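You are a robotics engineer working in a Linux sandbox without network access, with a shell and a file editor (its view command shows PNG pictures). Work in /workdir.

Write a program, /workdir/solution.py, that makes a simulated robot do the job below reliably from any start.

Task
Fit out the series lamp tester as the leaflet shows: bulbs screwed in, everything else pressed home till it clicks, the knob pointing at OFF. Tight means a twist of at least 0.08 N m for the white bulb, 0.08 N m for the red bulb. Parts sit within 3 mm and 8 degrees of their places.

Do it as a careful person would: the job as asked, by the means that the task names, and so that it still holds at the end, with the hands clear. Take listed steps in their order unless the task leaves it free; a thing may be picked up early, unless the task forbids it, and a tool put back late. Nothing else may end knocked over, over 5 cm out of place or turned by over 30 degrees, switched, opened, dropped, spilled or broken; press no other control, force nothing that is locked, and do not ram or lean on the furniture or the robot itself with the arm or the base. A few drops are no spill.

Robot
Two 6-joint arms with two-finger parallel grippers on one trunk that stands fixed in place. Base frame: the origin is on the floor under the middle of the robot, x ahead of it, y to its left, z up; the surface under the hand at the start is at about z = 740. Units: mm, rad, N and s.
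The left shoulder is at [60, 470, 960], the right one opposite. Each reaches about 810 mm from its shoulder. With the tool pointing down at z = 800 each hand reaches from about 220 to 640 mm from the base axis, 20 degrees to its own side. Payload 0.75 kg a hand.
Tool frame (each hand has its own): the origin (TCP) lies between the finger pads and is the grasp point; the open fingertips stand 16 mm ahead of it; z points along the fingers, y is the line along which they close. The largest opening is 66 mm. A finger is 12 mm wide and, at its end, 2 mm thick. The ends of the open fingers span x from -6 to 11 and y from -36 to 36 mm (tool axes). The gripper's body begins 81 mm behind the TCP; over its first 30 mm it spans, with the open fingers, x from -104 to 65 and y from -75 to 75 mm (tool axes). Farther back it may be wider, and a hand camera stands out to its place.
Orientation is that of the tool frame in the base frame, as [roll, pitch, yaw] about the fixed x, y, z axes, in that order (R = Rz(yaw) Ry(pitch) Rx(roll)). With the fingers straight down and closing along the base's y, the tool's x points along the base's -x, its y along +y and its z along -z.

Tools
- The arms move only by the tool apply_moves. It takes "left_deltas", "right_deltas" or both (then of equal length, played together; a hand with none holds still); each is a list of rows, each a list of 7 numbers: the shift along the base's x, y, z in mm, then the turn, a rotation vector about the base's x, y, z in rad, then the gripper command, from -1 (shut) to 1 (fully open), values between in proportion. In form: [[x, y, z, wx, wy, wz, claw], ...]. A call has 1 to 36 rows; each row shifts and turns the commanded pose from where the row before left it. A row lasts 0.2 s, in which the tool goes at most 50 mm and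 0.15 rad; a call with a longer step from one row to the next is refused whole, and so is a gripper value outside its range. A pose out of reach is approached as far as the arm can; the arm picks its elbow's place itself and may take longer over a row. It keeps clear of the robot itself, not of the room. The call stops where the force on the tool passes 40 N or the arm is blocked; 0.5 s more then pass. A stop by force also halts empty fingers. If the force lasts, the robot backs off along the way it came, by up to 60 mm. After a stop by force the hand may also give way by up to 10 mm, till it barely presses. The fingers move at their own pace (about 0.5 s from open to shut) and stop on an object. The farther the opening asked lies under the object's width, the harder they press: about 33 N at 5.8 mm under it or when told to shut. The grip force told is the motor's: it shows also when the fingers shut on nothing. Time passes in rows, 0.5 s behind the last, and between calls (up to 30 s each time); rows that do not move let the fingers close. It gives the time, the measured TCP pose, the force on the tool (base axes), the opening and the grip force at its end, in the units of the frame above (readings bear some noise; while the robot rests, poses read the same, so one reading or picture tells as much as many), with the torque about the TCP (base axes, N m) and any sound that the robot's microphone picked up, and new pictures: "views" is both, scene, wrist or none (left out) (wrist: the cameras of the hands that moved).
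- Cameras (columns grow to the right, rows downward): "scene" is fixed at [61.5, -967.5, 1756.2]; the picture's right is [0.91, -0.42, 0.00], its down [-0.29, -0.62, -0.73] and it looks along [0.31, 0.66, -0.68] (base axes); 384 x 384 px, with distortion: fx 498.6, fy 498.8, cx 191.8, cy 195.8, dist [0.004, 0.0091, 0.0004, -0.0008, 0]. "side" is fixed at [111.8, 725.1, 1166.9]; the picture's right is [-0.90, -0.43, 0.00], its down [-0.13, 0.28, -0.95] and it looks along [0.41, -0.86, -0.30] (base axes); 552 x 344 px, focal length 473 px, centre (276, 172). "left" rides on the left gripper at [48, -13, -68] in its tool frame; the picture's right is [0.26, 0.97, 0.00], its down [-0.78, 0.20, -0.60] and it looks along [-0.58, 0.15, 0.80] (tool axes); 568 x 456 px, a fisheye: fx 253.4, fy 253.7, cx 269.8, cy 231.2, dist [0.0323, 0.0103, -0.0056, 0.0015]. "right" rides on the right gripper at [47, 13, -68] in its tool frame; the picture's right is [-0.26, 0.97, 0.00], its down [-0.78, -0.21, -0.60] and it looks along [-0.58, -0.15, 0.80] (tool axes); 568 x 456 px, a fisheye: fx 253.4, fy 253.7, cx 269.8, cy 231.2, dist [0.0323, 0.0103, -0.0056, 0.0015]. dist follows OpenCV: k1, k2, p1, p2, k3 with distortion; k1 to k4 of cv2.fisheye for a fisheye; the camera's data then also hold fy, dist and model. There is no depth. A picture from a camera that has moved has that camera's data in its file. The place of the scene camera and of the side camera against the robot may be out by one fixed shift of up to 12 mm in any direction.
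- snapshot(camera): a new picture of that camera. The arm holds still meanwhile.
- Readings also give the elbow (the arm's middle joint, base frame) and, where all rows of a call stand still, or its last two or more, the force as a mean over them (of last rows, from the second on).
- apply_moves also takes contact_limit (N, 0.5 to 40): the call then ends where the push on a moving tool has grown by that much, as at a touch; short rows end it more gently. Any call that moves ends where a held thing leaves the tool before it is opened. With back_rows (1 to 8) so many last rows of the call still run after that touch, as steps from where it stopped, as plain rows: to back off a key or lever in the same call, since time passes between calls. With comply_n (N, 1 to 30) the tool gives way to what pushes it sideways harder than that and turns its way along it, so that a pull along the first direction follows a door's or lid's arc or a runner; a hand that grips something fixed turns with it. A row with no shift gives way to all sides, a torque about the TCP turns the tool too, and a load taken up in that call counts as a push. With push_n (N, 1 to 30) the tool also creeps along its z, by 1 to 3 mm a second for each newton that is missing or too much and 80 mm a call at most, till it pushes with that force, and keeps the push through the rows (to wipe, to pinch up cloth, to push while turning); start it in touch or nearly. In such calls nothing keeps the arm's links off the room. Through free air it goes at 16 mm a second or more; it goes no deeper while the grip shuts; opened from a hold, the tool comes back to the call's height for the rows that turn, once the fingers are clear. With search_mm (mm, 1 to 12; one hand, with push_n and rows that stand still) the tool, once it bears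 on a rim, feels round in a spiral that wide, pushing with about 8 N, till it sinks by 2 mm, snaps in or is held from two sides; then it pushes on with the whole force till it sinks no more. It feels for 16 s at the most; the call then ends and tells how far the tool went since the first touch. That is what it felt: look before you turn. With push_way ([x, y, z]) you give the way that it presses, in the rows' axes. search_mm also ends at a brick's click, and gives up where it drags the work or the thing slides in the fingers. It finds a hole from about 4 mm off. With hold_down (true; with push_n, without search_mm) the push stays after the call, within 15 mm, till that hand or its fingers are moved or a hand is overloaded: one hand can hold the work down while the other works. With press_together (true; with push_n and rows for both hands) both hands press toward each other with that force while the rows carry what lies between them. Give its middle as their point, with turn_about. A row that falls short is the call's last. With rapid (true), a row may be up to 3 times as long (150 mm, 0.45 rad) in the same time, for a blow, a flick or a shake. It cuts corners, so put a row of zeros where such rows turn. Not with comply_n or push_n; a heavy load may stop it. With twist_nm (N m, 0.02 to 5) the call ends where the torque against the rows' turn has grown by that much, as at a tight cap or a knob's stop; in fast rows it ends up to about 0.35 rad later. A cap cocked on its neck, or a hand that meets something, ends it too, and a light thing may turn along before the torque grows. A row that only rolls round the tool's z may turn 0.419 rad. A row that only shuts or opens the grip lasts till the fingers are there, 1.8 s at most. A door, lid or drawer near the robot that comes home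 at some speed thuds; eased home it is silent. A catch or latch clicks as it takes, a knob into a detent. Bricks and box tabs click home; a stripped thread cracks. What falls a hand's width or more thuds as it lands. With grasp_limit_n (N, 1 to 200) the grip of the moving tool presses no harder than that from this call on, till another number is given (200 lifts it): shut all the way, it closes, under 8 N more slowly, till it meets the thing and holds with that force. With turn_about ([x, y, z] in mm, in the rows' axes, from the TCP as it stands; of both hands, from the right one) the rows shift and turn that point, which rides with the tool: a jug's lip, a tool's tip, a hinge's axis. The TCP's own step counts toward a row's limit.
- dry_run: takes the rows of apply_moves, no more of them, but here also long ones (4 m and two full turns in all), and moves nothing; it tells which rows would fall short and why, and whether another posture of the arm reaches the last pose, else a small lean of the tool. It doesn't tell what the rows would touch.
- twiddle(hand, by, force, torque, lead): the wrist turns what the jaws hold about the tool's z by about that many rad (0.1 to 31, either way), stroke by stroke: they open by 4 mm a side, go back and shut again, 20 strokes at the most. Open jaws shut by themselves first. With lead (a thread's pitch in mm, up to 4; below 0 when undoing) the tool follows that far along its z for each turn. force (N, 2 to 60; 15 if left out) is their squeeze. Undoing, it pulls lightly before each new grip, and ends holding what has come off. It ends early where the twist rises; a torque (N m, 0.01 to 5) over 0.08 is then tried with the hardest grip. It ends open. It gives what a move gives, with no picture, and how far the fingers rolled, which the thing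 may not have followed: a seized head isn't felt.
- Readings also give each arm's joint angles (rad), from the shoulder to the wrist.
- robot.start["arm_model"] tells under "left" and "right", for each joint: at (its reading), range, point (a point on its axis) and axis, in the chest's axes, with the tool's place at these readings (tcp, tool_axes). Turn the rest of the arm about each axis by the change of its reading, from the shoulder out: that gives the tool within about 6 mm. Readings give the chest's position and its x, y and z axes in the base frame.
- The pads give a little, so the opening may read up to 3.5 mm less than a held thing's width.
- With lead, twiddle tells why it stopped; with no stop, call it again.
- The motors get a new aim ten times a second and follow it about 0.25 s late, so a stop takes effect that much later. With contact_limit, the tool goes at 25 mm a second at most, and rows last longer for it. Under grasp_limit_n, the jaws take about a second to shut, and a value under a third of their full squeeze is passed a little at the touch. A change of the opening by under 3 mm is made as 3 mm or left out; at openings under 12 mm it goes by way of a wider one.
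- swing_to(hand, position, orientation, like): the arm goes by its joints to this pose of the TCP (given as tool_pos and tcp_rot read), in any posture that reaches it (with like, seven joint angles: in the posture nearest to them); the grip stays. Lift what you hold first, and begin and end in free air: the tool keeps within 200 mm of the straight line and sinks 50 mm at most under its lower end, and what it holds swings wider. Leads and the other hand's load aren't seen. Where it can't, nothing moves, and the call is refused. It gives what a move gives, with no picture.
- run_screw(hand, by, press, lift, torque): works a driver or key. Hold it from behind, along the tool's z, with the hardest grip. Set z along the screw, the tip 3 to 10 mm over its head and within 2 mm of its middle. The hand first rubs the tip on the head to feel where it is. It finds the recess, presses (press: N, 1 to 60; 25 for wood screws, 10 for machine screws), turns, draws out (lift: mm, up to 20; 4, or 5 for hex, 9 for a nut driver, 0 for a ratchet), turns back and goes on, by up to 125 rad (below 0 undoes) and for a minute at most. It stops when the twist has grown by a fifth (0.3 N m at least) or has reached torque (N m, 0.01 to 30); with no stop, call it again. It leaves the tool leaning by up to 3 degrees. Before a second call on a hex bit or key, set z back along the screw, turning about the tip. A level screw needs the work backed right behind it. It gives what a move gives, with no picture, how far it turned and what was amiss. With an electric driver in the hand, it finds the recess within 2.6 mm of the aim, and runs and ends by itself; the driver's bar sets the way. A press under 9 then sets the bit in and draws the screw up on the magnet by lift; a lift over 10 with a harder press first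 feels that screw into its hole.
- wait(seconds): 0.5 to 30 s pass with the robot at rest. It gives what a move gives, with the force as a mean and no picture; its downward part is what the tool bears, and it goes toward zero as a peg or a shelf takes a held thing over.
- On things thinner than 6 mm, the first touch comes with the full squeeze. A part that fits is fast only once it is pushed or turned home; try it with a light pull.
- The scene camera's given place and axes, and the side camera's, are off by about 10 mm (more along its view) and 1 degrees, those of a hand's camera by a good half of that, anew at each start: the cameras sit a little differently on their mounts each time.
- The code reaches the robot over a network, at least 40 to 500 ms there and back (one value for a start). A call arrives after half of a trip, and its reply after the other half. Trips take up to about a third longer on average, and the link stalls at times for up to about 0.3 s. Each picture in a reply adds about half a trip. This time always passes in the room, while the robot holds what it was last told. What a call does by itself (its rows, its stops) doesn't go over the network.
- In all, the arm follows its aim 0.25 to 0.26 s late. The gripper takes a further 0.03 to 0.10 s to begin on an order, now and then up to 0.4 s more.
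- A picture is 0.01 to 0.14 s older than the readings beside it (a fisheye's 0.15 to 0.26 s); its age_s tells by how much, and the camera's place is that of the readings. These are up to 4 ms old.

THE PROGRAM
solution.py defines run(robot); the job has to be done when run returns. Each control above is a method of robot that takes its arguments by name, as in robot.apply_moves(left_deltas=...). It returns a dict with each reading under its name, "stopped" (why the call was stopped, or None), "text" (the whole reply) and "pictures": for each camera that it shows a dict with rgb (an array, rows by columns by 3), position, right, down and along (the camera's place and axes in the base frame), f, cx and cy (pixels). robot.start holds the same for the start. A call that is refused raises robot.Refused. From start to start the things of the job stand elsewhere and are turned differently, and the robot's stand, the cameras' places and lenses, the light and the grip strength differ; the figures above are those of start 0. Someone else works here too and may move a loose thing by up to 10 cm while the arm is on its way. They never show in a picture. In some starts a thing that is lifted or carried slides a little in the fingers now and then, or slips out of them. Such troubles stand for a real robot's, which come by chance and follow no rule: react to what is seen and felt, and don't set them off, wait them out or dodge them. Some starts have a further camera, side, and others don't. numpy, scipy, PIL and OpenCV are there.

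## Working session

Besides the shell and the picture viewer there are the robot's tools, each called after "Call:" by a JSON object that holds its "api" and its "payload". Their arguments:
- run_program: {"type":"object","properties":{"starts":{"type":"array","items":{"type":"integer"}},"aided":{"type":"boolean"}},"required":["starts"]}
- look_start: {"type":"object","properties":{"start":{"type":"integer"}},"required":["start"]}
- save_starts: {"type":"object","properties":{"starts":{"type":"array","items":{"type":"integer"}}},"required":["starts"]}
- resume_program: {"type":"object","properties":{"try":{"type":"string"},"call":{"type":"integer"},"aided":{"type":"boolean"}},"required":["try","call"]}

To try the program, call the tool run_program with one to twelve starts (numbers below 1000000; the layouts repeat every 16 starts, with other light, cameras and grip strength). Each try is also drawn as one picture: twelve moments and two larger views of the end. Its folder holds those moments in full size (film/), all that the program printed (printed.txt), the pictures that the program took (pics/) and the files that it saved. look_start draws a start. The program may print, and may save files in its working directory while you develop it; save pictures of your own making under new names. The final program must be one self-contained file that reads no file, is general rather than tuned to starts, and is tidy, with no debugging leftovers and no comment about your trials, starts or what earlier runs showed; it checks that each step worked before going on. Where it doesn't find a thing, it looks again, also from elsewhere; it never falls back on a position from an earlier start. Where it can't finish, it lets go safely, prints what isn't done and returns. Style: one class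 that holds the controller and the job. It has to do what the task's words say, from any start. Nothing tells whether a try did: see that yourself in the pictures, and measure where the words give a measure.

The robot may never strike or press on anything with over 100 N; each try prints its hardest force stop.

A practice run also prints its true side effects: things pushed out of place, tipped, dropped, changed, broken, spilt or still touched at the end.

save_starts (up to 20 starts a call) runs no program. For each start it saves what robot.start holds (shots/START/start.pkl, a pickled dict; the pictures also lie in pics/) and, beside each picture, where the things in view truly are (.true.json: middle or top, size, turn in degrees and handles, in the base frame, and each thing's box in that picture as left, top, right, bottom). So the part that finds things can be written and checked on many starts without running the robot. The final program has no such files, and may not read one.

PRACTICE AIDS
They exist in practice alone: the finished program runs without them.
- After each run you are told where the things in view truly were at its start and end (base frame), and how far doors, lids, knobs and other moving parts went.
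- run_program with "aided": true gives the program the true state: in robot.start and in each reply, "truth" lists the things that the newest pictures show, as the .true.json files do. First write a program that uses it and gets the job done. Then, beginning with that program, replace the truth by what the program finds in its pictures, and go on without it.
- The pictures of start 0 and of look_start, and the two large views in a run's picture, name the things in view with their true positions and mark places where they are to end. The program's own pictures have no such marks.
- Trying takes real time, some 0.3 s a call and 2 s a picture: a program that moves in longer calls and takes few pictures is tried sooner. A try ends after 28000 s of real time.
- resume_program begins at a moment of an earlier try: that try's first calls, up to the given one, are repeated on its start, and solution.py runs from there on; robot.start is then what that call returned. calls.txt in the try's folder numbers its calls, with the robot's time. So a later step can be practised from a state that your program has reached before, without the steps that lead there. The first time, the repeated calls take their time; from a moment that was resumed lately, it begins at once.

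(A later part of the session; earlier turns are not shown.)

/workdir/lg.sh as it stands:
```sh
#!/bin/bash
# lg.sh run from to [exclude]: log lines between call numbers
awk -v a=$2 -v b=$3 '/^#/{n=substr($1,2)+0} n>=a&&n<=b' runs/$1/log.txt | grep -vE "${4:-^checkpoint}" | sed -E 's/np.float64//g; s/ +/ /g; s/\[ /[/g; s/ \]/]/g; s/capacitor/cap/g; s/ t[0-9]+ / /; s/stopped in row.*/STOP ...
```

```bash
cd /workdir && cat src/m_job.py src/n_know.py
```

```text
# ---------------------------------------------------------------- the controller and the job

TABLE_HEIGHT = 740.0
STIFFNESS = np.array([67.0, 236.0, 242.0, 90.0, 94.0, 40.0])
PLATFORM = Solid([Box(115, 0, TABLE_HEIGHT, 835, 200, 1400, BLACK)])
MOST_TURN = 0.135
EFFORT = np.array([1.0, 1.0, 1.0, 0.5, 0.5, 0.4])


class Trouble(Exception):
    """A step did not work out."""


def pointing(azimuth, lean, roll=0.0):
    """The tool's axes when it leans from straight down toward an azimuth; with no roll its camera hangs below."""
    return rot_z(azimuth) @ rot_y(np.pi - lean) @ rot_z(roll)


class Job:
    def __init__(self, robot):
        self.robot, self.now = robot, robot.start
        self.left, self.right = self.arms = [Arm(name, robot.start) for name in ("left", "right")]
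        self.fixtures, self.landmarks = [(tester(), np.eye(4)), (job_board(), np.eye(4))], 2
        self.bench, self.kinds = Solid([piece for solid, _ in self.fixtures for piece in solid.pieces]), kinds()
        self.fixed = self.space = Space()
        self.heaps = Heaps(np.zeros_like(Heaps.X))
        self.grips = {name: Grips(kind) for name, kind in self.kinds.items()}
        self.parts, self.active, self.clicked, self.surveys = [], None, False, 0

    # ------------------------------------------------------------ moving

    def reading(self, arm):
        return arm.chain.inverse(read_pose(self.now, arm.name))

    def posture(self, arm):
        return arm.true_posture(self.reading(arm))

    def tool(self, arm):
        return arm.tool(self.posture(arm))

    def gap(self, arm):
        return self.now[arm.name + "_finger_gap"]

    def send(self, arm, aims, still=0, **options):
        """Take the arm's aim through these poses of the base frame; tells why the call stopped, if it did."""
        steps = []
        for T in aims:
            step = difference(T, arm.aim)
            n = int(max(np.linalg.norm(step[:3]) / 48, np.linalg.norm(step[3:]) / 0.145)) + 1
            steps += [step / n] * n
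            arm.aim = T
        rows = [[*map(float, step), arm.opening / 33 - 1] for step in steps + [np.zeros(6)] * still]
        for k in range(0, len(rows), 36):
            try:
                self.now = self.robot.apply_moves(**{arm.name + "_deltas": rows[k:k + 36]}, **options)
            except self.robot.Refused as refusal:
                arm.aim = read_pose(self.now, arm.name)
                raise Trouble(f"a move was refused ({refusal})") from refusal
            self.clicked |= "snap" in str(self.now.get("heard", ""))
            if self.now["stopped"]:
                arm.aim, arm.way = read_pose(self.now, arm.name), np.zeros(6)
                break
        if arm.load and self.gap(arm) < arm.width / 2:
            part, arm.load = arm.load, None
            x, y = apply(self.tool(arm), arm.hold[:3, 3])[:2]
            part.put(at(x, y, floor_height(x, y) - part.kind.foot))
            raise Trouble("it slipped out of the fingers")
        return self.now["stopped"]

    def brace(self, arm):
        """Reckon the aim from where the arm has come to rest in free air."""
        q = self.reading(arm)
        arm.aim = arm.chain.forward(q + arm.chain.lag(q, arm.way))
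        return q

    def follow(self, arm, postures, **options):
        """Go through true postures in free air, leading each joint by what its friction and sag hold it back."""
        if arm.margin(postures[-1]) < -0.12:
            raise Trouble("out of reach")
        last, aims = self.brace(arm), []
        for q in arm.read_posture(np.array(postures)):
            moving = np.abs(q - last) > 0.0012
            arm.way, last = np.where(moving, np.sign(q - last), arm.way), np.where(moving, q, last)
            aims.append(arm.chain.forward(last + arm.chain.lag(last, arm.way)))
        return self.send(arm, aims, **options)

    def bear(self, arm, tools, point, forces, extra=None, **options):
        """Go through poses of the tool, with the soft joints aimed so far on that a point of it presses straight down."""
        aims = []
        for k, (tool, force) in enumerate(zip(tools, forces)):
            q = arm.posture(tool)
            levers = (apply(tool, point) - apply(arm.tool(q + 1e-4 * np.eye(6)), point))[:, 2] * 10
            arm.way = np.array([0, np.sign(force), 0, 0, 0, 0])
            q = arm.read_posture(q) + (0 if extra is None else extra[k])
            aims.append(arm.chain.forward(q + arm.chain.lag(q, arm.way) + force * levers / STIFFNESS))
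        return self.send(arm, aims, **options)

    def route(self, arm, goal):
        """Postures from here to the goal, raised at the shoulder as far as it takes to stay clear; None where that doesn't help."""
        start, points, best = self.posture(arm), self.outline(arm), (-10, None)
        for lift in (0.0, 0.06, 0.12, 0.2, 0.3, 0.45, 0.6):
            up = np.array([0, -lift, 0, 0, 0, 0])
            corners = [start, start + up, goal + up, goal] if lift else [start, goal]
            path = np.concatenate([self.stride(arm, a, b) for a, b in zip(corners, corners[1:])])
            fine = np.linspace(np.r_[[start], path[:-1]], path, 4, axis=1).reshape(-1, 6)
            clear = self.clearance(arm.tool(fine), points)
            away = np.minimum(*(np.abs(fine - end) @ EFFORT for end in (start, goal)))
            spare = (clear - np.minimum(min(clear[0], clear[-1]) - 2 + 60 * away, 20)).min()
            if spare >= 0:
                return path
            best = max(best, (spare, path), key=lambda entry: entry[0])
        return best[1]

    @staticmethod
    def stride(arm, a, b):
        T = arm.chain.forward(np.linspace(a, b, 9))
        steps = np.array([difference(B, A) for A, B in zip(T, T[1:])])
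        n = 8 * max(np.linalg.norm(steps[:, :3], axis=1).max() / 38, np.linalg.norm(steps[:, 3:], axis=1).max() / 0.13)
        return np.linspace(a, b, int(max(n, np.abs(b - a).max() / 0.2)) + 2)[1:]

    def outline(self, arm):
        """Points on the hand and on what it holds."""
        load = apply(arm.hold, arm.load.kind.skin[::3]) if arm.load else np.zeros((0, 3))
        return np.r_[finger_points(self.gap(arm) if arm.load else arm.opening)[::2], arm.body, load]

    def clearance(self, tools, points):
        return np.minimum(self.space.clearance(tools, points), [0.8, 0.2] @ self.heaps.clearance(tools, points[::2]))

    def refresh(self, *without):
        """Bring the map of what is in the way up to date."""
        self.space = Space(self.fixed.grid)
        for part in self.parts:
            if part not in without:
                part.patches = part.patches or Space.patches(*part.thing)
                self.space.add(part.patches)

    def slide(self, arm, goal, step=15.0, **options):
        """Take the tool along a straight line."""
        start = self.tool(arm)
        change = difference(goal, start)
        n = int(max(np.linalg.norm(change[:3]) / step, np.linalg.norm(change[3:]) / 0.1)) + 1
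        return self.follow(arm, [arm.posture(nudged(start, change * (k + 1) / n)) for k in range(n)], **options)

    def miss(self, arm, goal, point):
        """How far a point of the tool is from where the goal has it, and the angle between the two poses."""
        tool = self.tool(arm)
        return apply(tool, point) - apply(goal, point), np.linalg.norm(difference(tool, goal)[3:])

    def settle(self, arm, goal, point, within, tries=4):
        """Correct the tool until a point of it is within so many mm (across, and in height) of where the goal has it."""
        for _ in range(tries):
            off, angle = self.miss(arm, goal, point)
            if np.hypot(*off[:2]) < within[0] and abs(off[2]) < within[1] and angle < 0.025:
                return True
            self.slide(arm, goal, still=2)
        return False

    def travel(self, arm, goal):
        if self.active is not arm and self.active is not None:
            self.park(self.active)
        self.active = arm
        path = self.route(arm, goal)
        if path is None:
            raise Trouble("there is no free way")
        if self.follow(arm, path, still=3):
            raise Trouble("the arm was stopped on its way: " + self.now["stopped"])

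    def park(self, arm):
        self.active = arm
        self.travel(arm, np.array([0.0, -0.35, 1.55, 0.0, 1.5, 0.0]))
        self.active = None

    def open_to(self, arm, opening):
        arm.opening = float(np.clip(opening, 0, 66))
        self.send(arm, [], still=2)

    def squeeze(self, arm, force=200):
        arm.opening = 0.0
        self.send(arm, [], still=2 if force > 40 else 6, grasp_limit_n=force)

    # ------------------------------------------------------------ looking

    def picture(self, arm):
        """A new picture of the resting hand's camera, and the joint readings that go with it."""
        picture = self.robot.snapshot(camera=arm.name)["pictures"][arm.name]
        return picture["rgb"], arm.chain.inverse(camera_pose(picture) @ inv(arm.given_mount))

    def scenery(self, without=None):
        return self.fixtures + [part.thing for part in self.parts if part is not without]

    def snap(self, arm):
        """Take a picture, place its camera by the bench and learn from that."""
        rgb, reading = self.picture(arm)
        camera, doubt = arm.expect(reading)
        view = View(rgb, arm.lens, camera, arm.fingers(self.gap(arm)), arm.gain)
        if arm.load:
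            arm.load.put(camera @ inv(arm.mount) @ arm.hold)
        spread = np.sqrt(np.diag(doubt))
        information, view.found = locate_camera(view, self.scenery(), self.landmarks, 1.0 + spread[:3].max(), 0.003 + spread[3:].max())
        if view.found > 0.15:
            arm.learn(reading, view.camera, information)
            arm.gain = white_balance(view, self.scenery(), arm.casts)
        view.camera = arm.camera(reading, arm.state)[0]
        return view

    def sight_tester(self, arm):
        """A picture from right over the tester; if enough of it is in sight, it has to be where it is thought to be."""
        view = self.snap(arm)
        if view.found < 0.15 and view.sees(view.project(self.fixtures[0][0].centres)).mean() > 0.2:
            raise Trouble("the tester is not where it was")
        return view

    def allow_for_sliding(self):
        """The tester may have slid on its board, which is then no landmark any more."""
        self.landmarks = 1
        for arm in self.arms:
            arm.loosen()

    def viewpoints(self, arm, target, distance):
        """Postures from which the camera sees the target beside the fingers, and the camera's directions from it."""
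        azimuth, lean, roll = combinations(around(12), np.radians([8, 22, 36, 50, 64]), around(12))
        R = pointing(azimuth, lean, roll)
        ways = -R @ unit([-0.33, 0.1 * arm.side, 1.0])
        T = pose(R, target + distance * ways - R @ arm.mount[:3, 3])
        q = arm.posture(T)
        ok = np.flatnonzero((arm.margin(q) > 0.1) & (ways[:, 2] > 0.45))
        ok = ok[self.clearance(T[ok], self.outline(arm)) > 20]
        sight = target + ways[ok, None] * np.arange(40, distance, 8.0)[:, None]
        free = self.space.distance(sight).min(1) > 6
        return q[ok[free]], ways[ok[free]], np.clip(-self.heaps.distance(sight[free]).min(1) / 20, 0, 1)

    def look(self, arm, target, distance, others=(), apart=0.7, telling=()):
        """A picture of the target, as far `apart` from the `others` and as near a `telling` way as is handy; None if there is none."""
        arm.opening = 66.0
        q, ways, hidden = self.viewpoints(arm, target, distance)
        cost = 0.12 * np.abs(q - self.posture(arm)) @ EFFORT + 0.3 * (1 - ways[:, 2]) + hidden
        for view in others:
            cost += np.maximum(apart - np.arccos(np.clip(ways @ unit(view.eye - target), -1, 1)), 0)
        if telling:
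            cost -= 1.5 * (ways @ np.transpose(telling)).max(1)
        for goal in q[np.argsort(cost)[:24:3]]:
            if self.route(arm, goal) is not None:
                self.travel(arm, goal)
                return self.snap(arm)
        return None

    def look_round(self, arm, target, distance, count, apart=0.7):
        views = []
        for _ in range(count):
            views += filter(None, [self.look(arm, np.array(target, float), distance, views, apart)])
        return views

    # ------------------------------------------------------------ getting to know the place

    def find_mount(self, arm):
        """Place the hand's camera by the fingers that it sees."""
        for lean, height in ((65, 390), (80, 430), (50, 390)):
            self.travel(arm, arm.chain.inverse(pose(pointing(0, np.radians(lean)), [540, 400 * arm.side, TABLE_HEIGHT + height])))
            shots = []
            for opening in (12, 36, 66):
                self.open_to(arm, opening)
                shots.append((self.picture(arm)[0], self.gap(arm)))
            mount, found = locate_mount(arm.lens, arm.mount, shots)
            if found > 0.3:
                arm.mount, arm.masks = mount, {}
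                return
        raise Trouble("the fingers were not made out")

    def find_bench(self, arm):
        """Find the tester from above and tie the arm to it."""
        for x, y in ((440, 80), (440, -20), (400, 220), (480, 120)):
            reach = pose(pointing(-0.5 * arm.side, 0.35, -0.5 * arm.side), [x, y * arm.side, TABLE_HEIGHT + 270])
            self.travel(arm, arm.chain.inverse(reach))
            rgb, reading = self.picture(arm)
            view = View(rgb, arm.lens, arm.chain.forward(reading) @ arm.mount, arm.fingers(self.gap(arm)), arm.gain)
            match, where = plan_view(view, self.bench, TABLE_HEIGHT)
            if match > 0.2:
                view.camera = inv(where) @ view.camera
                locate_camera(view, self.scenery(), self.landmarks, 15, 0.05)
                arm.gain = white_balance(view, self.scenery(), [])
                information, found = locate_camera(view, self.scenery(), self.landmarks, 5, 0.02)
                if found > 0.25:
                    arm.anchor(inv(where))
                    arm.learn(reading, view.camera, information)
                    return
        raise Trouble("the tester was not found")

    def calibrate(self, arm):
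        """Look at the tester with the wrist turned in many ways."""
        seen = [self.posture(arm)]
        for k in range(6):
            q = self.viewpoints(arm, np.array([-20, 40 * arm.side, PLATE]), (250, 210)[k % 2])[0]
            if len(q):
                novelty = np.linalg.norm((q[:, None] - np.array(seen)) * [3, 2, 2, 1, 1.5, 0.5], axis=-1).min(1)
                seen.append(q[(np.minimum(novelty, 1.0 + 0.2 * k) - 0.15 * np.abs(q - seen[-1]) @ EFFORT).argmax()])
                self.travel(arm, seen[-1])
                self.snap(arm)

    def get_ready(self):
        """Tie both arms to the bench."""
        self.park(self.right)
        for arm in self.arms:
            self.space, self.heaps = Space(), Heaps(np.zeros_like(Heaps.X))
            self.find_mount(arm)
            self.find_bench(arm)
            if arm is self.left:
                self.fixed.add(Space.patches(self.bench, np.eye(4)) + Space.patches(PLATFORM, arm.frames(arm.state)[0]))
            self.space, self.heaps = self.fixed, Heaps.unseen()
            self.calibrate(arm)
            if arm is self.left:
                self.park(arm)

    # ------------------------------------------------------------ finding the parts

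    def nearer_arms(self, point):
        return sorted(self.arms, key=lambda arm: np.linalg.norm(apply(arm.frames(arm.state)[0], arm.chain.shoulder) - point))

    def clues(self, view, without=None):
        clues = Clues(view, self.bench)
        for part in self.parts:
            if part is not without:
                clues.explain(part)
        return clues

    def missing(self):
        known = [part.kind for part in self.parts]
        return [kind for kind in self.kinds.values() for _ in kind.sockets[known.count(kind):]]

    def take_in(self, clues, area):
        """Add the missing parts that the views surely show; gives the doubtful sightings."""
        parts, doubtful = find_parts(clues, self.missing(), area, self.scenery(), self.fixed)
        self.parts += parts
        return doubtful

    def follow_up(self, doubtful):
        """Look closely at the likeliest doubtful sightings of parts that are still missing."""
        mirages = []
        for part in doubtful:
            if len(mirages) < 4 and part.kind in self.missing() and not any(part.overlaps(other) for other in self.parts + mirages):
                self.parts.append(part)
                if not self.inspect(part):
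                    mirages.append(part)
        self.refresh()

    def survey(self):
        """Look over the whole table, each time from other places, for the loose parts and for what else is in the way."""
        views, stray = [], 45 * min(self.surveys, 1) * rot_z(2.4 * self.surveys) @ EX
        for arm in sorted(self.arms, key=lambda arm: arm is not self.active):
            for x, y, count in ((-20, 60, 1 + (self.surveys > 0)), (-185, 100, 2), (-130, 320, 2), (90, 300, 2)):
                views += self.look_round(arm, stray + (x, y * arm.side, 20), 290, count)
        self.surveys += 1
        self.parts = [part for part in self.parts if part.socket is not None or part.inspected and self.shown(part, views)]
        clues = [self.clues(view) for view in views]
        doubtful = self.take_in(clues, ((-300, 260), (-520, 520)))
        self.heaps = Heaps.carved(clues)
        if self.missing():
            self.follow_up(doubtful)
            self.heaps = Heaps.carved([self.clues(view) for view in views])
        self.refresh()

    def shown(self, part, views, least=0.1):
        return resemblance(views, part.kind, part.pose[None], self.scenery(part))[0] > least

    def search(self, place):
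        """Look about a place for the parts that are missing."""
        self.refresh()
        views = self.look_round(self.nearer_arms(place)[0], place, 290, 3)
        self.follow_up(self.take_in([self.clues(view) for view in views], [(middle - 150, middle + 150) for middle in place[:2]]))

    def inspect(self, part):
        """Look at a loose part from close by, and put right its pose and its kind; tells whether there is a part."""
        self.refresh()
        arm, others, least = self.nearer_arms(part.middle)[0], self.scenery(part), 0.1 / np.sqrt(self.surveys)
        rivals = [kind for kind in self.kinds.values() if kind.paint == part.kind.paint and self.open_sockets(kind)]
        views, clues, guesses, telling, last, found = [], [], [part.pose], [], np.inf, None
        for count in range(1, 6):
            view = self.look(arm, part.middle, 170, views, 1.0, telling) or self.look(arm, part.middle, 240, views, 1.0, telling)
            if view is None:
                break
            views.append(view)
            clues.append(self.clues(view, part))
            sightings = [(kind, *size_up(clues, kind, part.middle, others, self.fixed, guesses, 16)) for kind in rivals]
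            kind, T, sure = max(sightings, key=score_of)
            if T is not None:
                T = true_twin(views, kind, T, others)
                ends, guesses, telling = apply(T, np.outer((kind.foot, kind.top), EZ)), [part.pose, T], telling_ways(views, kind, T, others)
                log(self, "inspected", [(k.name, round(float(s), 2)) for k, _, s in sightings], "?" * len(telling), wrong(self, kind, T))  #DBG
                steady = sure > (least if count > 3 else 0.2) and np.abs(ends - last).max() < 2.5
                if sure > 0.38 or steady and (self.surveys > 2 or shows_prongs(views, kind, T, others)):
                    found = kind, T
                    if not telling:
                        break
                last = ends
            if count > 3 and sure < least:
                break
        if found is None:
            self.parts.remove(part)
            return False
        part.kind, part.inspected = found[0], True
        part.put(aimed(views, part.kind, true_twin(views, *found, others)))
        return True

    def open_sockets(self, kind):
        return [socket for socket in kind.sockets if not any(part.socket is socket for part in self.parts)]

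    def choose(self, kind, socket):
        """The handiest loose part for a socket, freshly seen."""
        for _ in range(6):
            loose = [part for part in self.parts if part.kind is kind and part.socket is None]
            if not loose:
                self.survey()
                continue
            standing = [part for part in loose if np.linalg.norm(part.middle - socket[:3, 3]) < 20]
            part = (standing + loose)[0] if standing or len(loose) == 1 else min(loose, key=lambda part: self.plan(part, socket).cost)
            if not self.inspect(part):
                self.search(part.middle)
            elif part.kind is kind:
                return part
        raise Trouble("it was not found")
```

```bash
cd /workdir && cat src/o_take.py src/z_run.py; ls runs/033_start56/*.pkl; ./lg.sh 033_start56 180 330 | head -90
```

```text
    # ------------------------------------------------------------ taking and leaving

    def spare_spots(self, part):
        """Places on the bare table in front of the board with room for a part."""
        others = np.array([other.middle for other in self.parts if other is not part] + [1e3 * EZ])
        for side in (-220, -75, 75, 220):
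            x, y = combinations(np.arange(-230, -160, 10), side + np.arange(-70, 71, 10))
            spots = np.c_[x, y, 0 * x]
            room = np.minimum(np.linalg.norm(spots[:, None] - others, axis=-1).min(1) - 25, self.heaps.distance(spots))
            best = (np.minimum(room, 90) - 0.25 * np.hypot(x + 190, (y - side) / 2)).argmax()
            if room[best] > part.kind.size + 10:
                yield spots[best]

    def spare_sites(self, part):
        """Poses in which a part could rest at those places."""
        kind = part.kind
        sites = [pose(rot_z(around(1 if len(kind.spins) > 2 and T[2, 2] > 0.9 else 12)), spot) @ T
                 for spot in self.spare_spots(part) for T in kind.stands]
        return np.concatenate(sites + [np.zeros((0, 4, 4))])

    def start_costs(self, part, askew):
        """By skew, arm and grip: the hardship of taking a part where it lies, and the like turn of it that goes with that."""
        grips = self.grips[part.kind.name]
        found = [site_costs(self.arms, part.kind, grips, part.pose[None], ROOM_TO_TAKE, self.space, self.heaps, slack=1.5, skew=skew)
                 for skew in grips.skews[:None if askew else 1]]
        costs, turns = (np.concatenate(values) for values in zip(*found))
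        return costs + grips.skew_costs[:len(costs), None, None], turns

    def plan(self, part, socket, aside=False):
        """The next move of a part toward its socket."""
        kind, grips = part.kind, self.grips[part.kind.name]
        self.refresh(part)
        entered = shifted(socket, kind.sink / 4 * EZ)
        (goal,), _ = site_costs(self.arms, kind, grips, entered[None], ROOM_TO_LEAVE, self.space, self.heaps, slack=0.5)
        for askew in (False, True):
            starts, turns = self.start_costs(part, askew)
            sites = self.spare_sites(part)[:None if askew else 0]
            spare, _ = site_costs(self.arms, kind, grips, sites, ROOM_TO_TAKE, self.space, self.heaps, 3)
            a, g, costs = first_move(starts.min(0), spare, goal, grips.drawbacks, aside)
            if costs.min() < 2.3:
                break
        k = starts[:, a, g].argmin()
        return Plan(costs.min(), self.arms[a], g, kind.spins[turns[k, a, g]] @ grips.poses[g], grips.skews[k],
                    [[*sites, socket][i] for i in np.argsort(costs[:-1])[:6] if costs[i] < costs[-1]])

    def blocker(self, part):
        """The loose part, if there is one, without which another would be far easier to take."""
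        def ease(*without):
            self.refresh(part, *without)
            return (self.start_costs(part, True)[0] + self.grips[part.kind.name].drawbacks).min()

        near = [other for other in self.parts if other is not part and other.socket is None and self.open_sockets(other.kind)
                and np.linalg.norm(other.middle - part.middle) < 110]
        costs = [ease() - 1.5] + [ease(other) for other in near]
        return [None, *near][np.argmin(costs)]

    def grasp(self, part, plan):
        """Close the hand on the part."""
        arm, grip, width = plan.arm, plan.held @ plan.skew, self.grips[part.kind.name].widths[plan.grip]
        tool = part.pose @ grip
        up = way_up(tool)
        arm.opening = min(width + ROOM_TO_TAKE, 66)
        self.refresh()
        self.travel(arm, arm.posture(shifted(tool, 45 * up)))
        view = self.snap(arm)
        T, found = fine_pose([view], part.kind.solid, part.pose, self.scenery(part), prior=weights(0.7, 0.02))
        like = resemblance([view], part.kind, T[None], self.scenery(part))[0]
        log(self, "before the grip", difference(T, part.pose), found, like, view.found)  #DBG
        if found < 0.08 or like < -0.5 * (found > 0.4):
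            raise Trouble("it is no longer where it was")
        self.refresh(part)
        tool = T @ grip
        self.slide(arm, shifted(tool, 20 * up), still=2)
        self.settle(arm, shifted(tool, 20 * up), TIP, (1.5, 4), 2)
        self.slide(arm, tool, 7, still=2)
        self.settle(arm, tool, TIP, (1.5, 1.5))
        log(self, "at the grip", *self.miss(arm, tool, TIP))  #DBG
        if np.linalg.norm(self.miss(arm, tool, TIP)[0]) > 6:
            raise Trouble("the fingers did not get round it")
        self.squeeze(arm)
        log(self, "gap", self.gap(arm), width)  #DBG
        if not -6 < self.gap(arm) - width < 3:
            self.open_to(arm, max(width, self.gap(arm)) + ROOM_TO_TAKE)
            raise Trouble("the fingers did not close on it")
        arm.load, arm.hold, arm.width, arm.origin = part, inv(self.tool(arm)) @ tool @ inv(plan.held), width, T
        arm.rival_holds = [inv(self.tool(arm)) @ T] * bool(self.gap(arm) > width + 0.5)

    def pick(self, part, plan):
        self.grasp(part, plan)
        self.back_off(plan.arm, still=3)
        self.check_load(plan.arm, self.snap(plan.arm), 2.5)

    def check_load(self, arm, view, doubt=1.0):
        """See how the part lies in the hand; if it seems to have slid, its former hold stays in mind."""
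        part, tool = arm.load, view.camera @ inv(arm.mount)
        part.put(held_pose(view, part.kind, tool, [arm.hold] + arm.rival_holds[:2], self.scenery(part), doubt))
        log(self, "in hand", difference(inv(tool) @ part.pose, arm.hold), view.found, wrong(self, part.kind, part.pose))  #DBG
        if np.abs(difference(part.pose, tool @ arm.hold) * [1, 1, 1, 30, 30, 30]).max() > 3:
            arm.rival_holds.append(arm.hold)
        arm.hold = inv(tool) @ part.pose

    def target_for(self, arm, site, height=0.0):
        """How awkward it is to bring the part, as it is held, to so high over a site, and the site in the handiest of its like turns."""
        sites = site @ arm.load.kind.spins
        cost = hardship(arm, self.carrying(arm, sites, height), arm.width, ROOM_TO_LEAVE, self.space, self.heaps, slack=2.0)
        return cost.min(), sites[cost.argmin()]

    def carrying(self, arm, site, height):
        """The tool's pose that has the held part so high over a site."""
        return shifted(site, height * EZ) @ inv(arm.hold)

    def offset(self, arm, site):
        """Where the held part's foot is, from its place at a site."""
        foot = arm.load.kind.foot * EZ
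        return apply(self.tool(arm) @ arm.hold, foot) - apply(site, foot)

    def let_go(self, arm):
        """Open the hand and lift it off."""
        tool, part, arm.load = self.tool(arm), arm.load, None
        part.put(tool @ arm.hold)
        for room in (24, 16, 11, ROOM_TO_LEAVE):
            if self.space.clearance(tool[None], *hand_points(arm, arm.width, room))[0] > 1.5:
                break
        self.open_to(arm, arm.width + room)
        self.back_off(arm)
        self.refresh()

    def back_off(self, arm, **options):
        tool = self.tool(arm)
        self.slide(arm, shifted(tool, 45 * way_up(tool)), 12, **options)

    def ease(self, arm, point):
        """Stop pressing, and stay."""
        forces = np.r_[self.now[arm.name + "_contact_force"][2] - 10:0:-6, 0]
        self.bear(arm, [self.tool(arm)] * len(forces), point, forces, still=1)

    def set_down(self, arm, site):
        """Put the held part down gently."""
        self.travel(arm, arm.posture(self.carrying(arm, site, 30)))
        self.check_load(arm, self.snap(arm))
        point = arm.hold[:3, 3]
        if not self.slide(arm, self.carrying(arm, site, 8), 6, still=2):
            self.brace(arm)
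            self.bear(arm, [self.carrying(arm, site, height) for height in (5, 2, 0, -2)], point, [0.1] * 4, still=2)
        log(self, "set down", site[:3, 3], self.offset(arm, site))  #DBG
        self.ease(arm, point)
        self.let_go(arm)

    def put_aside(self, arm):
        """Set the held part down wherever that is handiest, and as low as the grip allows; it may tip over from there."""
        part = arm.load
        self.refresh(part)
        R = pointing(*combinations(around(12), np.radians(np.arange(0, 65, 8)), (0, np.pi))) @ arm.hold[:3, :3]
        heights = np.concatenate([lift - (R[:, 2] @ part.kind.skin.T).min(1) for lift in (0, 4)])
        sites = np.concatenate([pose(np.r_[R, R], spot + heights[:, None] * EZ) for spot in self.spare_spots(part)] + [arm.origin[None]])
        cost = hardship(arm, sites @ inv(arm.hold), arm.width, ROOM_TO_LEAVE, self.space, self.heaps, 2, 1.0) + 0.15 * sites[:, 2, 3]
        cost[-1] = 100
        self.set_down(arm, sites[cost.argmin()])

    def lower(self, arm):
        """Set the held part down on whatever is right under it."""
        tools = shifted(self.tool(arm), np.outer(np.arange(0, -400, -2), EZ))
        self.slide(arm, tools[(self.space.clearance(tools, self.outline(arm)) > 2).argmin()], still=2)
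        self.let_go(arm)

    def move(self, part, plan, socket):
        """Carry a part one stage on its way; tells whether it now stands in its socket."""
        arm = plan.arm
        log(self, "plan", part.kind.name, plan.cost, arm.name, (part.pose @ plan.held @ plan.skew)[:3, 2], "skew" * int(plan.skew[1, 1] < 0.99), [site is socket for site in plan.sites[:2]])  #DBG
        if not np.isfinite(plan.cost):
            raise Trouble("there is no way to take it")
        try:
            self.pick(part, plan)
            for site in plan.sites:
                cost, target = self.target_for(arm, site, (site is socket) * part.kind.sink / 2)
                if np.isfinite(cost):
                    (self.insert if site is socket else self.set_down)(arm, target)
                    return site is socket
            log(self, "TROUBLE: put down anyhow")  #DBG
            self.put_aside(arm)
            return False
        except Trouble:
            self.grips[part.kind.name].shun(plan.grip)
            raise

    def bring(self, part, socket):
        """Move a part toward its socket, or what hems it in out of the way; tells whether it now stands in its socket."""
        plan = self.plan(part, socket)
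        other = self.blocker(part) if plan.cost > 3.5 else None
        if other is None:
            return self.move(part, plan, socket)
        if self.inspect(other):
            self.move(other, self.plan(other, self.open_sockets(other.kind)[0], aside=True), None)
        return False


def run(robot):
    Job(robot).work()
runs/033_start56/calls.pkl
runs/033_start56/snaps.pkl
runs/033_start56/state_105.pkl
runs/033_start56/state_143.pkl
runs/033_start56/state_180.pkl
runs/033_start56/state_208.pkl
runs/033_start56/state_282.pkl
runs/033_start56/state_344.pkl
runs/033_start56/state_393.pkl
runs/033_start56/state_437.pkl
runs/033_start56/state_476.pkl
runs/033_start56/state_517.pkl
runs/033_start56/state_682.pkl
runs/033_start56/state_75.pkl
#180 confirm [0.09 0.48 0.15 1.26 0.2 0.23] 0.54 0.67 (err [0. 1. -1.] tilt 1/0) | F [6.4 2. -3.] 65.9 
== link [-47. -45.] MB 283 cpu 30
#184 inspected [('link', 0.43)] (err [-1. -0. 1.] tilt 90/90) | F [0.2 0.2 1.3] 65.9 
#184 plan link 1.89 right [-0.03 0.26 -0.96] [True] | F [0.2 0.2 1.3] 65.9 
#186 before the grip [0.1 -0.37 -0.16 -0. 0.01 -0.] 0.60 0.84 0.39 | F [-4.8 -0.7 0.4] 46.1 
#189 at the grip [0.05 -0.44 -0.59] 0.00 | F [0.3 0.3 1.2] 46.1 
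#190 gap 31.80 33 | F [-1.2 0. 1.8] 31.8 
#192 in hand [-1.02 0.91 -0.07 -0. 0.03 -0.02] 0.38 (err [0. -1. -0.] tilt 89/91) | F [-0.8 0. -2.8] 31.8 
#194 in hand [0. 0.01 0.21 -0. -0. 0.] 0.49 (err [0. 1. -1.] tilt 1/3) | F [-1.9 -3.1 1.9] 31.8 
#196 in hand [0.03 0.26 0.04 -0. -0. -0.] 0.43 (err [0. 1. -0.] tilt 1/3) | F [-2.1 -4.2 2.2] 31.8 
#198 touch [-0.06 -1. 7.76] | F [-1.3 -3.6 2.8] 31.8 
#199 push 7 3 [-0.14 0.4 1.04] 0.01 | F [-2.8 -4.3 7.2] 31.8 
#200 push 11 6.90 [0.04 0.5 0.78] 0.01 | F [-3.2 -4.3 11.] 31.8 
#201 push 15 12.30 [-0.14 0.3 -0.68] 0.01 | F [-4.2 -4.7 16.6] 31.8 snap
#202 eased [-0.39 -0.75 -0.43] | F [-3.4 -2.7 0.9] 31.8 
#208 confirm [0.42 0.06 0.78 0.01 -0.66 0.39] 0.42 0.61 (err [0. 0. -0.] tilt 1/0) | F [-3.5 -1.5 0.5] 65.8 
== link [-82. -45.] MB 283 cpu 35
#212 inspected [('link', 0.45)] ?? (err [-0. -0. -1.] tilt 116/118) | F [0.7 0.2 1.4] 65.8 
#215 inspected [('link', 0.24)] ?? (err [4. -12. -6.] tilt 62/118) | F [-0.8 -0.3 -2.1] 65.8 
#217 inspected [('link', 0.27)] (err [4. -12. -7.] tilt 61/118) | F [-4.8 -1.6 0.5] 65.8 
#220 inspected [('link', 0.36)] ?? (err [4. -12. -7.] tilt 61/118) | F [-9.1 0.5 0.8] 65.8 
#220 plan link 2.16 right [0.32 -0.21 -0.92] skew [True, False] | F [-9.1 0.5 0.8] 65.8 
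#222 before the grip [0.29 -0.29 0.24 0.01 -0. -0.] 0.53 0.71 0.70 | F [8.8 2.1 -1.8] 45.8 
#224 at the grip [0.9 0.12 0.14] 0.00 | F [-6.8 -2.1 1.8] 45.8 
#225 gap 33.60 33 | F [-6.5 -2.2 2.4] 33.6 
#227 in hand [-1.76 -2.16 -0.73 0.24 0.01 0.02] 0.74 (err [2. -13. -6.] tilt 63/117) | F [7.8 2.2 -2.2] 33.6 
#230 in hand [0.07 0.01 0.01 -0. -0.01 0.] 0.57 (err [-0. 3. -15.] tilt 1/177) | F [-0.5 -0.5 1.1] 33.6 
#232 in hand [-0.25 -0.02 0.08 -0. 0.02 0.] 0.55 (err [0. 3. -15.] tilt 1/177) | F [0.3 0.4 1.3] 33.6 
#234 touch [-0.9 2.36 12.4] | F [0.6 0.8 1.3] 33.6 
#235 wiggled [-2.91 -1.03 7.89] | F [-2.6 -4. 1.1] 33.5 
#236 push 7 3 [0.21 0.36 -0.42] 0.00 | F [0.5 1.7 3.9] 33.5 
#237 push 11 9.20 [0.39 0.46 -0.58] 0.01 | F [-0.1 1.6 9.6] 33.5 
#238 push 15 13.60 [0.48 0.48 -0.55] 0.01 | F [-0.4 -1.6 14.2] 33.5 
#239 eased [-2.51 0.6 -0.43] | F [2. 4.5 -1.1] 33.5 
#241 press with right [0.17 0. -0.98] 0.00 3.00 | F [-0.2 -0.7 -2.5] 57.5 
#248 tip on [0.22 -0.03 0.89] 0.00 lean [-1.24 -0.59 0.] | F [0.6 -0.3 2.3] 0.0 
#249 push 10 6 [-0.87 -0.64 0.61] 0.00 | F [-2.2 -2.4 8.9] 0.0 
#250 push 14 10.10 [-0.74 -0.64 0.45] 0.01 | F [-4.5 -4.8 13.7] 0.0 
#251 push 18 14.20 [-0.69 -0.63 0.33] 0.00 | F [-2.8 -3. 18.4] 0.0 
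#252 push 22 17.30 [-0.7 -0.66 0.22] 0.00 | F [-1.8 -2. 21.4] 0.0 
#253 rocked [-0.6 -0.7 0.22] 0.01 | F [-2.7 -2.3 22.] 0.0 
#254 push 26 21.10 [-0.57 -0.64 0.11] 0.00 | F [-0.8 -0.4 25.7] 0.0 
#255 rocked [-0.57 -0.58 0.21] 0.00 | F [-4.4 -4.3 23.3] 0.0 
#256 push 30 27.40 [-0.39 -0.53 0.03] 0.00 | F [-1.7 -1.6 31.5] 0.0 
#257 rocked [-0.29 -0.45 -0.04] 0.01 | F [1. 1.4 33.3] 0.0 
#258 push 33 28.40 [-0.39 -0.45 -0.04] 0.01 | F [-0.6 -0.7 32.9] 0.0 
#259 rocked [-0.3 -0.42 -0.04] 0.01 | F [0.7 0.8 32.6] 0.0 
#261 press with right [0.17 0. -0.98] 0.00 3.00 | F [-0.7 0.6 -4.2] 0.0 
#265 tip on [-0.11 0.24 0.72] 0.01 lean [-1.23 -0.46 0.] | F [2.7 2.7 3.6] 0.0 
#266 push 10 6 [-1.29 -0.34 0.45] 0.00 | F [-3.6 -4.4 8.] 0.0 
#267 push 14 12.60 [-1.08 -0.2 0.25] 0.00 | F [-1.6 -1.6 16.6] 0.0 
#268 push 18 13.60 [-1.11 -0.24 0.26] 0.00 | F [-3.2 -3.4 16.6] 0.0 
#269 push 22 18.70 [-1.11 -0.01 0.16] 0.00 | F [-2.3 -2.4 22.3] 0.0 
#270 rocked [-1.09 0.02 0.15] 0.00 | F [-1.5 -0.9 22.8] 0.0 
#271 push 26 22.70 [-0.89 0.16 0.05] 0.00 | F [1. 1.6 28.4] 0.0 
#272 rocked [-1.09 0.01 0.15] 0.00 | F [-4.6 -4.8 24.] 0.0 
#273 push 30 29.60 [-0.79 0.16 -0.15] 0.00 | F [1. 1.2 34.9] 0.0 
#274 rocked [-0.99 0.02 -0.05] 0.00 | F [-3.8 -3.9 30.2] 0.0 
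#275 push 33 31.20 [-0.79 0.12 -0.15] 0.00 | F [-1.2 -1.2 35.1] 0.0 
#276 rocked [-0.65 0.2 -0.18] 0.00 | F [1.6 2.5 37.8] 0.0 
#282 confirm [-1.09 -1.25 0.54 -1.03 -1.97 -0.66] 0.47 0.66 (err [0. -0. -14.] tilt 2/180) | F [-3.7 -1.8 0.6] 65.9 
== fuse [50. -45.] MB 283 cpu 45
#286 inspected [('fuse', 0.46), ('white bulb', 0.01)] (err [0. -0. -0.] tilt 89/90) | F [-6.6 -1. 0.9] 65.9 
#286 plan fuse 3.21 right [-0.48 0.14 -0.86] [False, False] | F [-6.6 -1. 0.9] 65.9 
#288 before the grip [-0.22 0.28 -0.36 0. -0. 0.] 0.68 0.94 0.62 | F [8.2 2.5 -1.6] 35.0 
#292 at the grip [0.99 0.29 -0.64] 0.01 | F [8.6 1.4 -0.5] 34.9 
#293 gap 20.90 22 | F [7.4 1.8 -0.1] 20.9 
#295 in hand [-0.58 0.54 0.73 0.01 -0.03 -0.] 0.60 (err [1. -0. -1.] tilt 90/90) | F [-0.6 -0.6 -2.8] 20.9 
#297 in hand [0.32 0.03 -0.22 0. 0.01 0.01] 0.39 (err [-0. -1. -1.] tilt 90/90) | F [1.4 0.2 1.] 20.9 
#299 set down [-190. -75. 27.95] [-1.32 0.05 -0.23] | F [-3.2 -3.2 5.4] 20.9 
#306 inspected [('fuse', 0.63), ('white bulb', 0.0)] (err [0. 0. -1.] tilt 90/90) | F [-2.7 -5.4 0.5] 65.9 
#306 plan fuse 1.40 right [0.7 0. -0.71] [True] | F [-2.7 -5.4 0.5] 65.9 
#309 before the grip [0.27 0.45 0.32 0. -0.01 0.01] 0.76 0.87 0.50 | F [0.9 0.8 1.5] 34.9 
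#313 at the grip [-0.45 -1.06 0.85] 0.00 | F [-1.6 -2.6 2.] 34.9 
#314 gap 20.90 22 | F [-1.8 -3.4 2.2] 20.9 
#316 in hand [-0.54 -0.67 -2.29 0.01 -0.04 0.01] 0.52 (err [-1. 0. 2.] tilt 92/90) | F [1.3 3.7 -3.3] 20.9 
#318 in hand [0.15 -0.03 0.04 -0. 0.01 0.] 0.59 (err [-1. -1. 0.] tilt 1/2) | F [-4.5 -4.8 0.3] 20.9 
#320 in hand [0.37 -0.01 0.76 -0. 0.01 0.] 0.59 (err [-0. -0. 1.] tilt 1/2) | F [1.2 1. 0.9] 20.9 
#322 touch [-1.03 -1.45 10.58] | F [-7.2 -5.8 4.6] 20.9 
#323 wiggled [-0.59 -1.05 10.34] | F [-6.3 -5.3 4.8] 20.9 
#324 wiggled [-0.69 -0.78 9.85] | F [-4.2 -1.9 3.8] 20.9 
#325 wiggled [-0.66 -0.74 8.33] | F [-2.1 -1. 2.8] 20.9 
#326 push 7 3 [0.06 0.21 6.63] 0.01 | F [-6.6 -4.8 9.8] 20.9 
#327 push 11 4.80 [0.13 0.05 5.98] 0.01 | F [-8.7 -7.6 11.2] 20.9 
#328 push 15 8.50 [0.36 0.23 5.66] 0.01 | F [-5.2 -3.2 14.1] 20.9 
#329 eased [-0.88 -0.64 6.02] | F [-2.1 -2.4 -1.6] 20.9 
```

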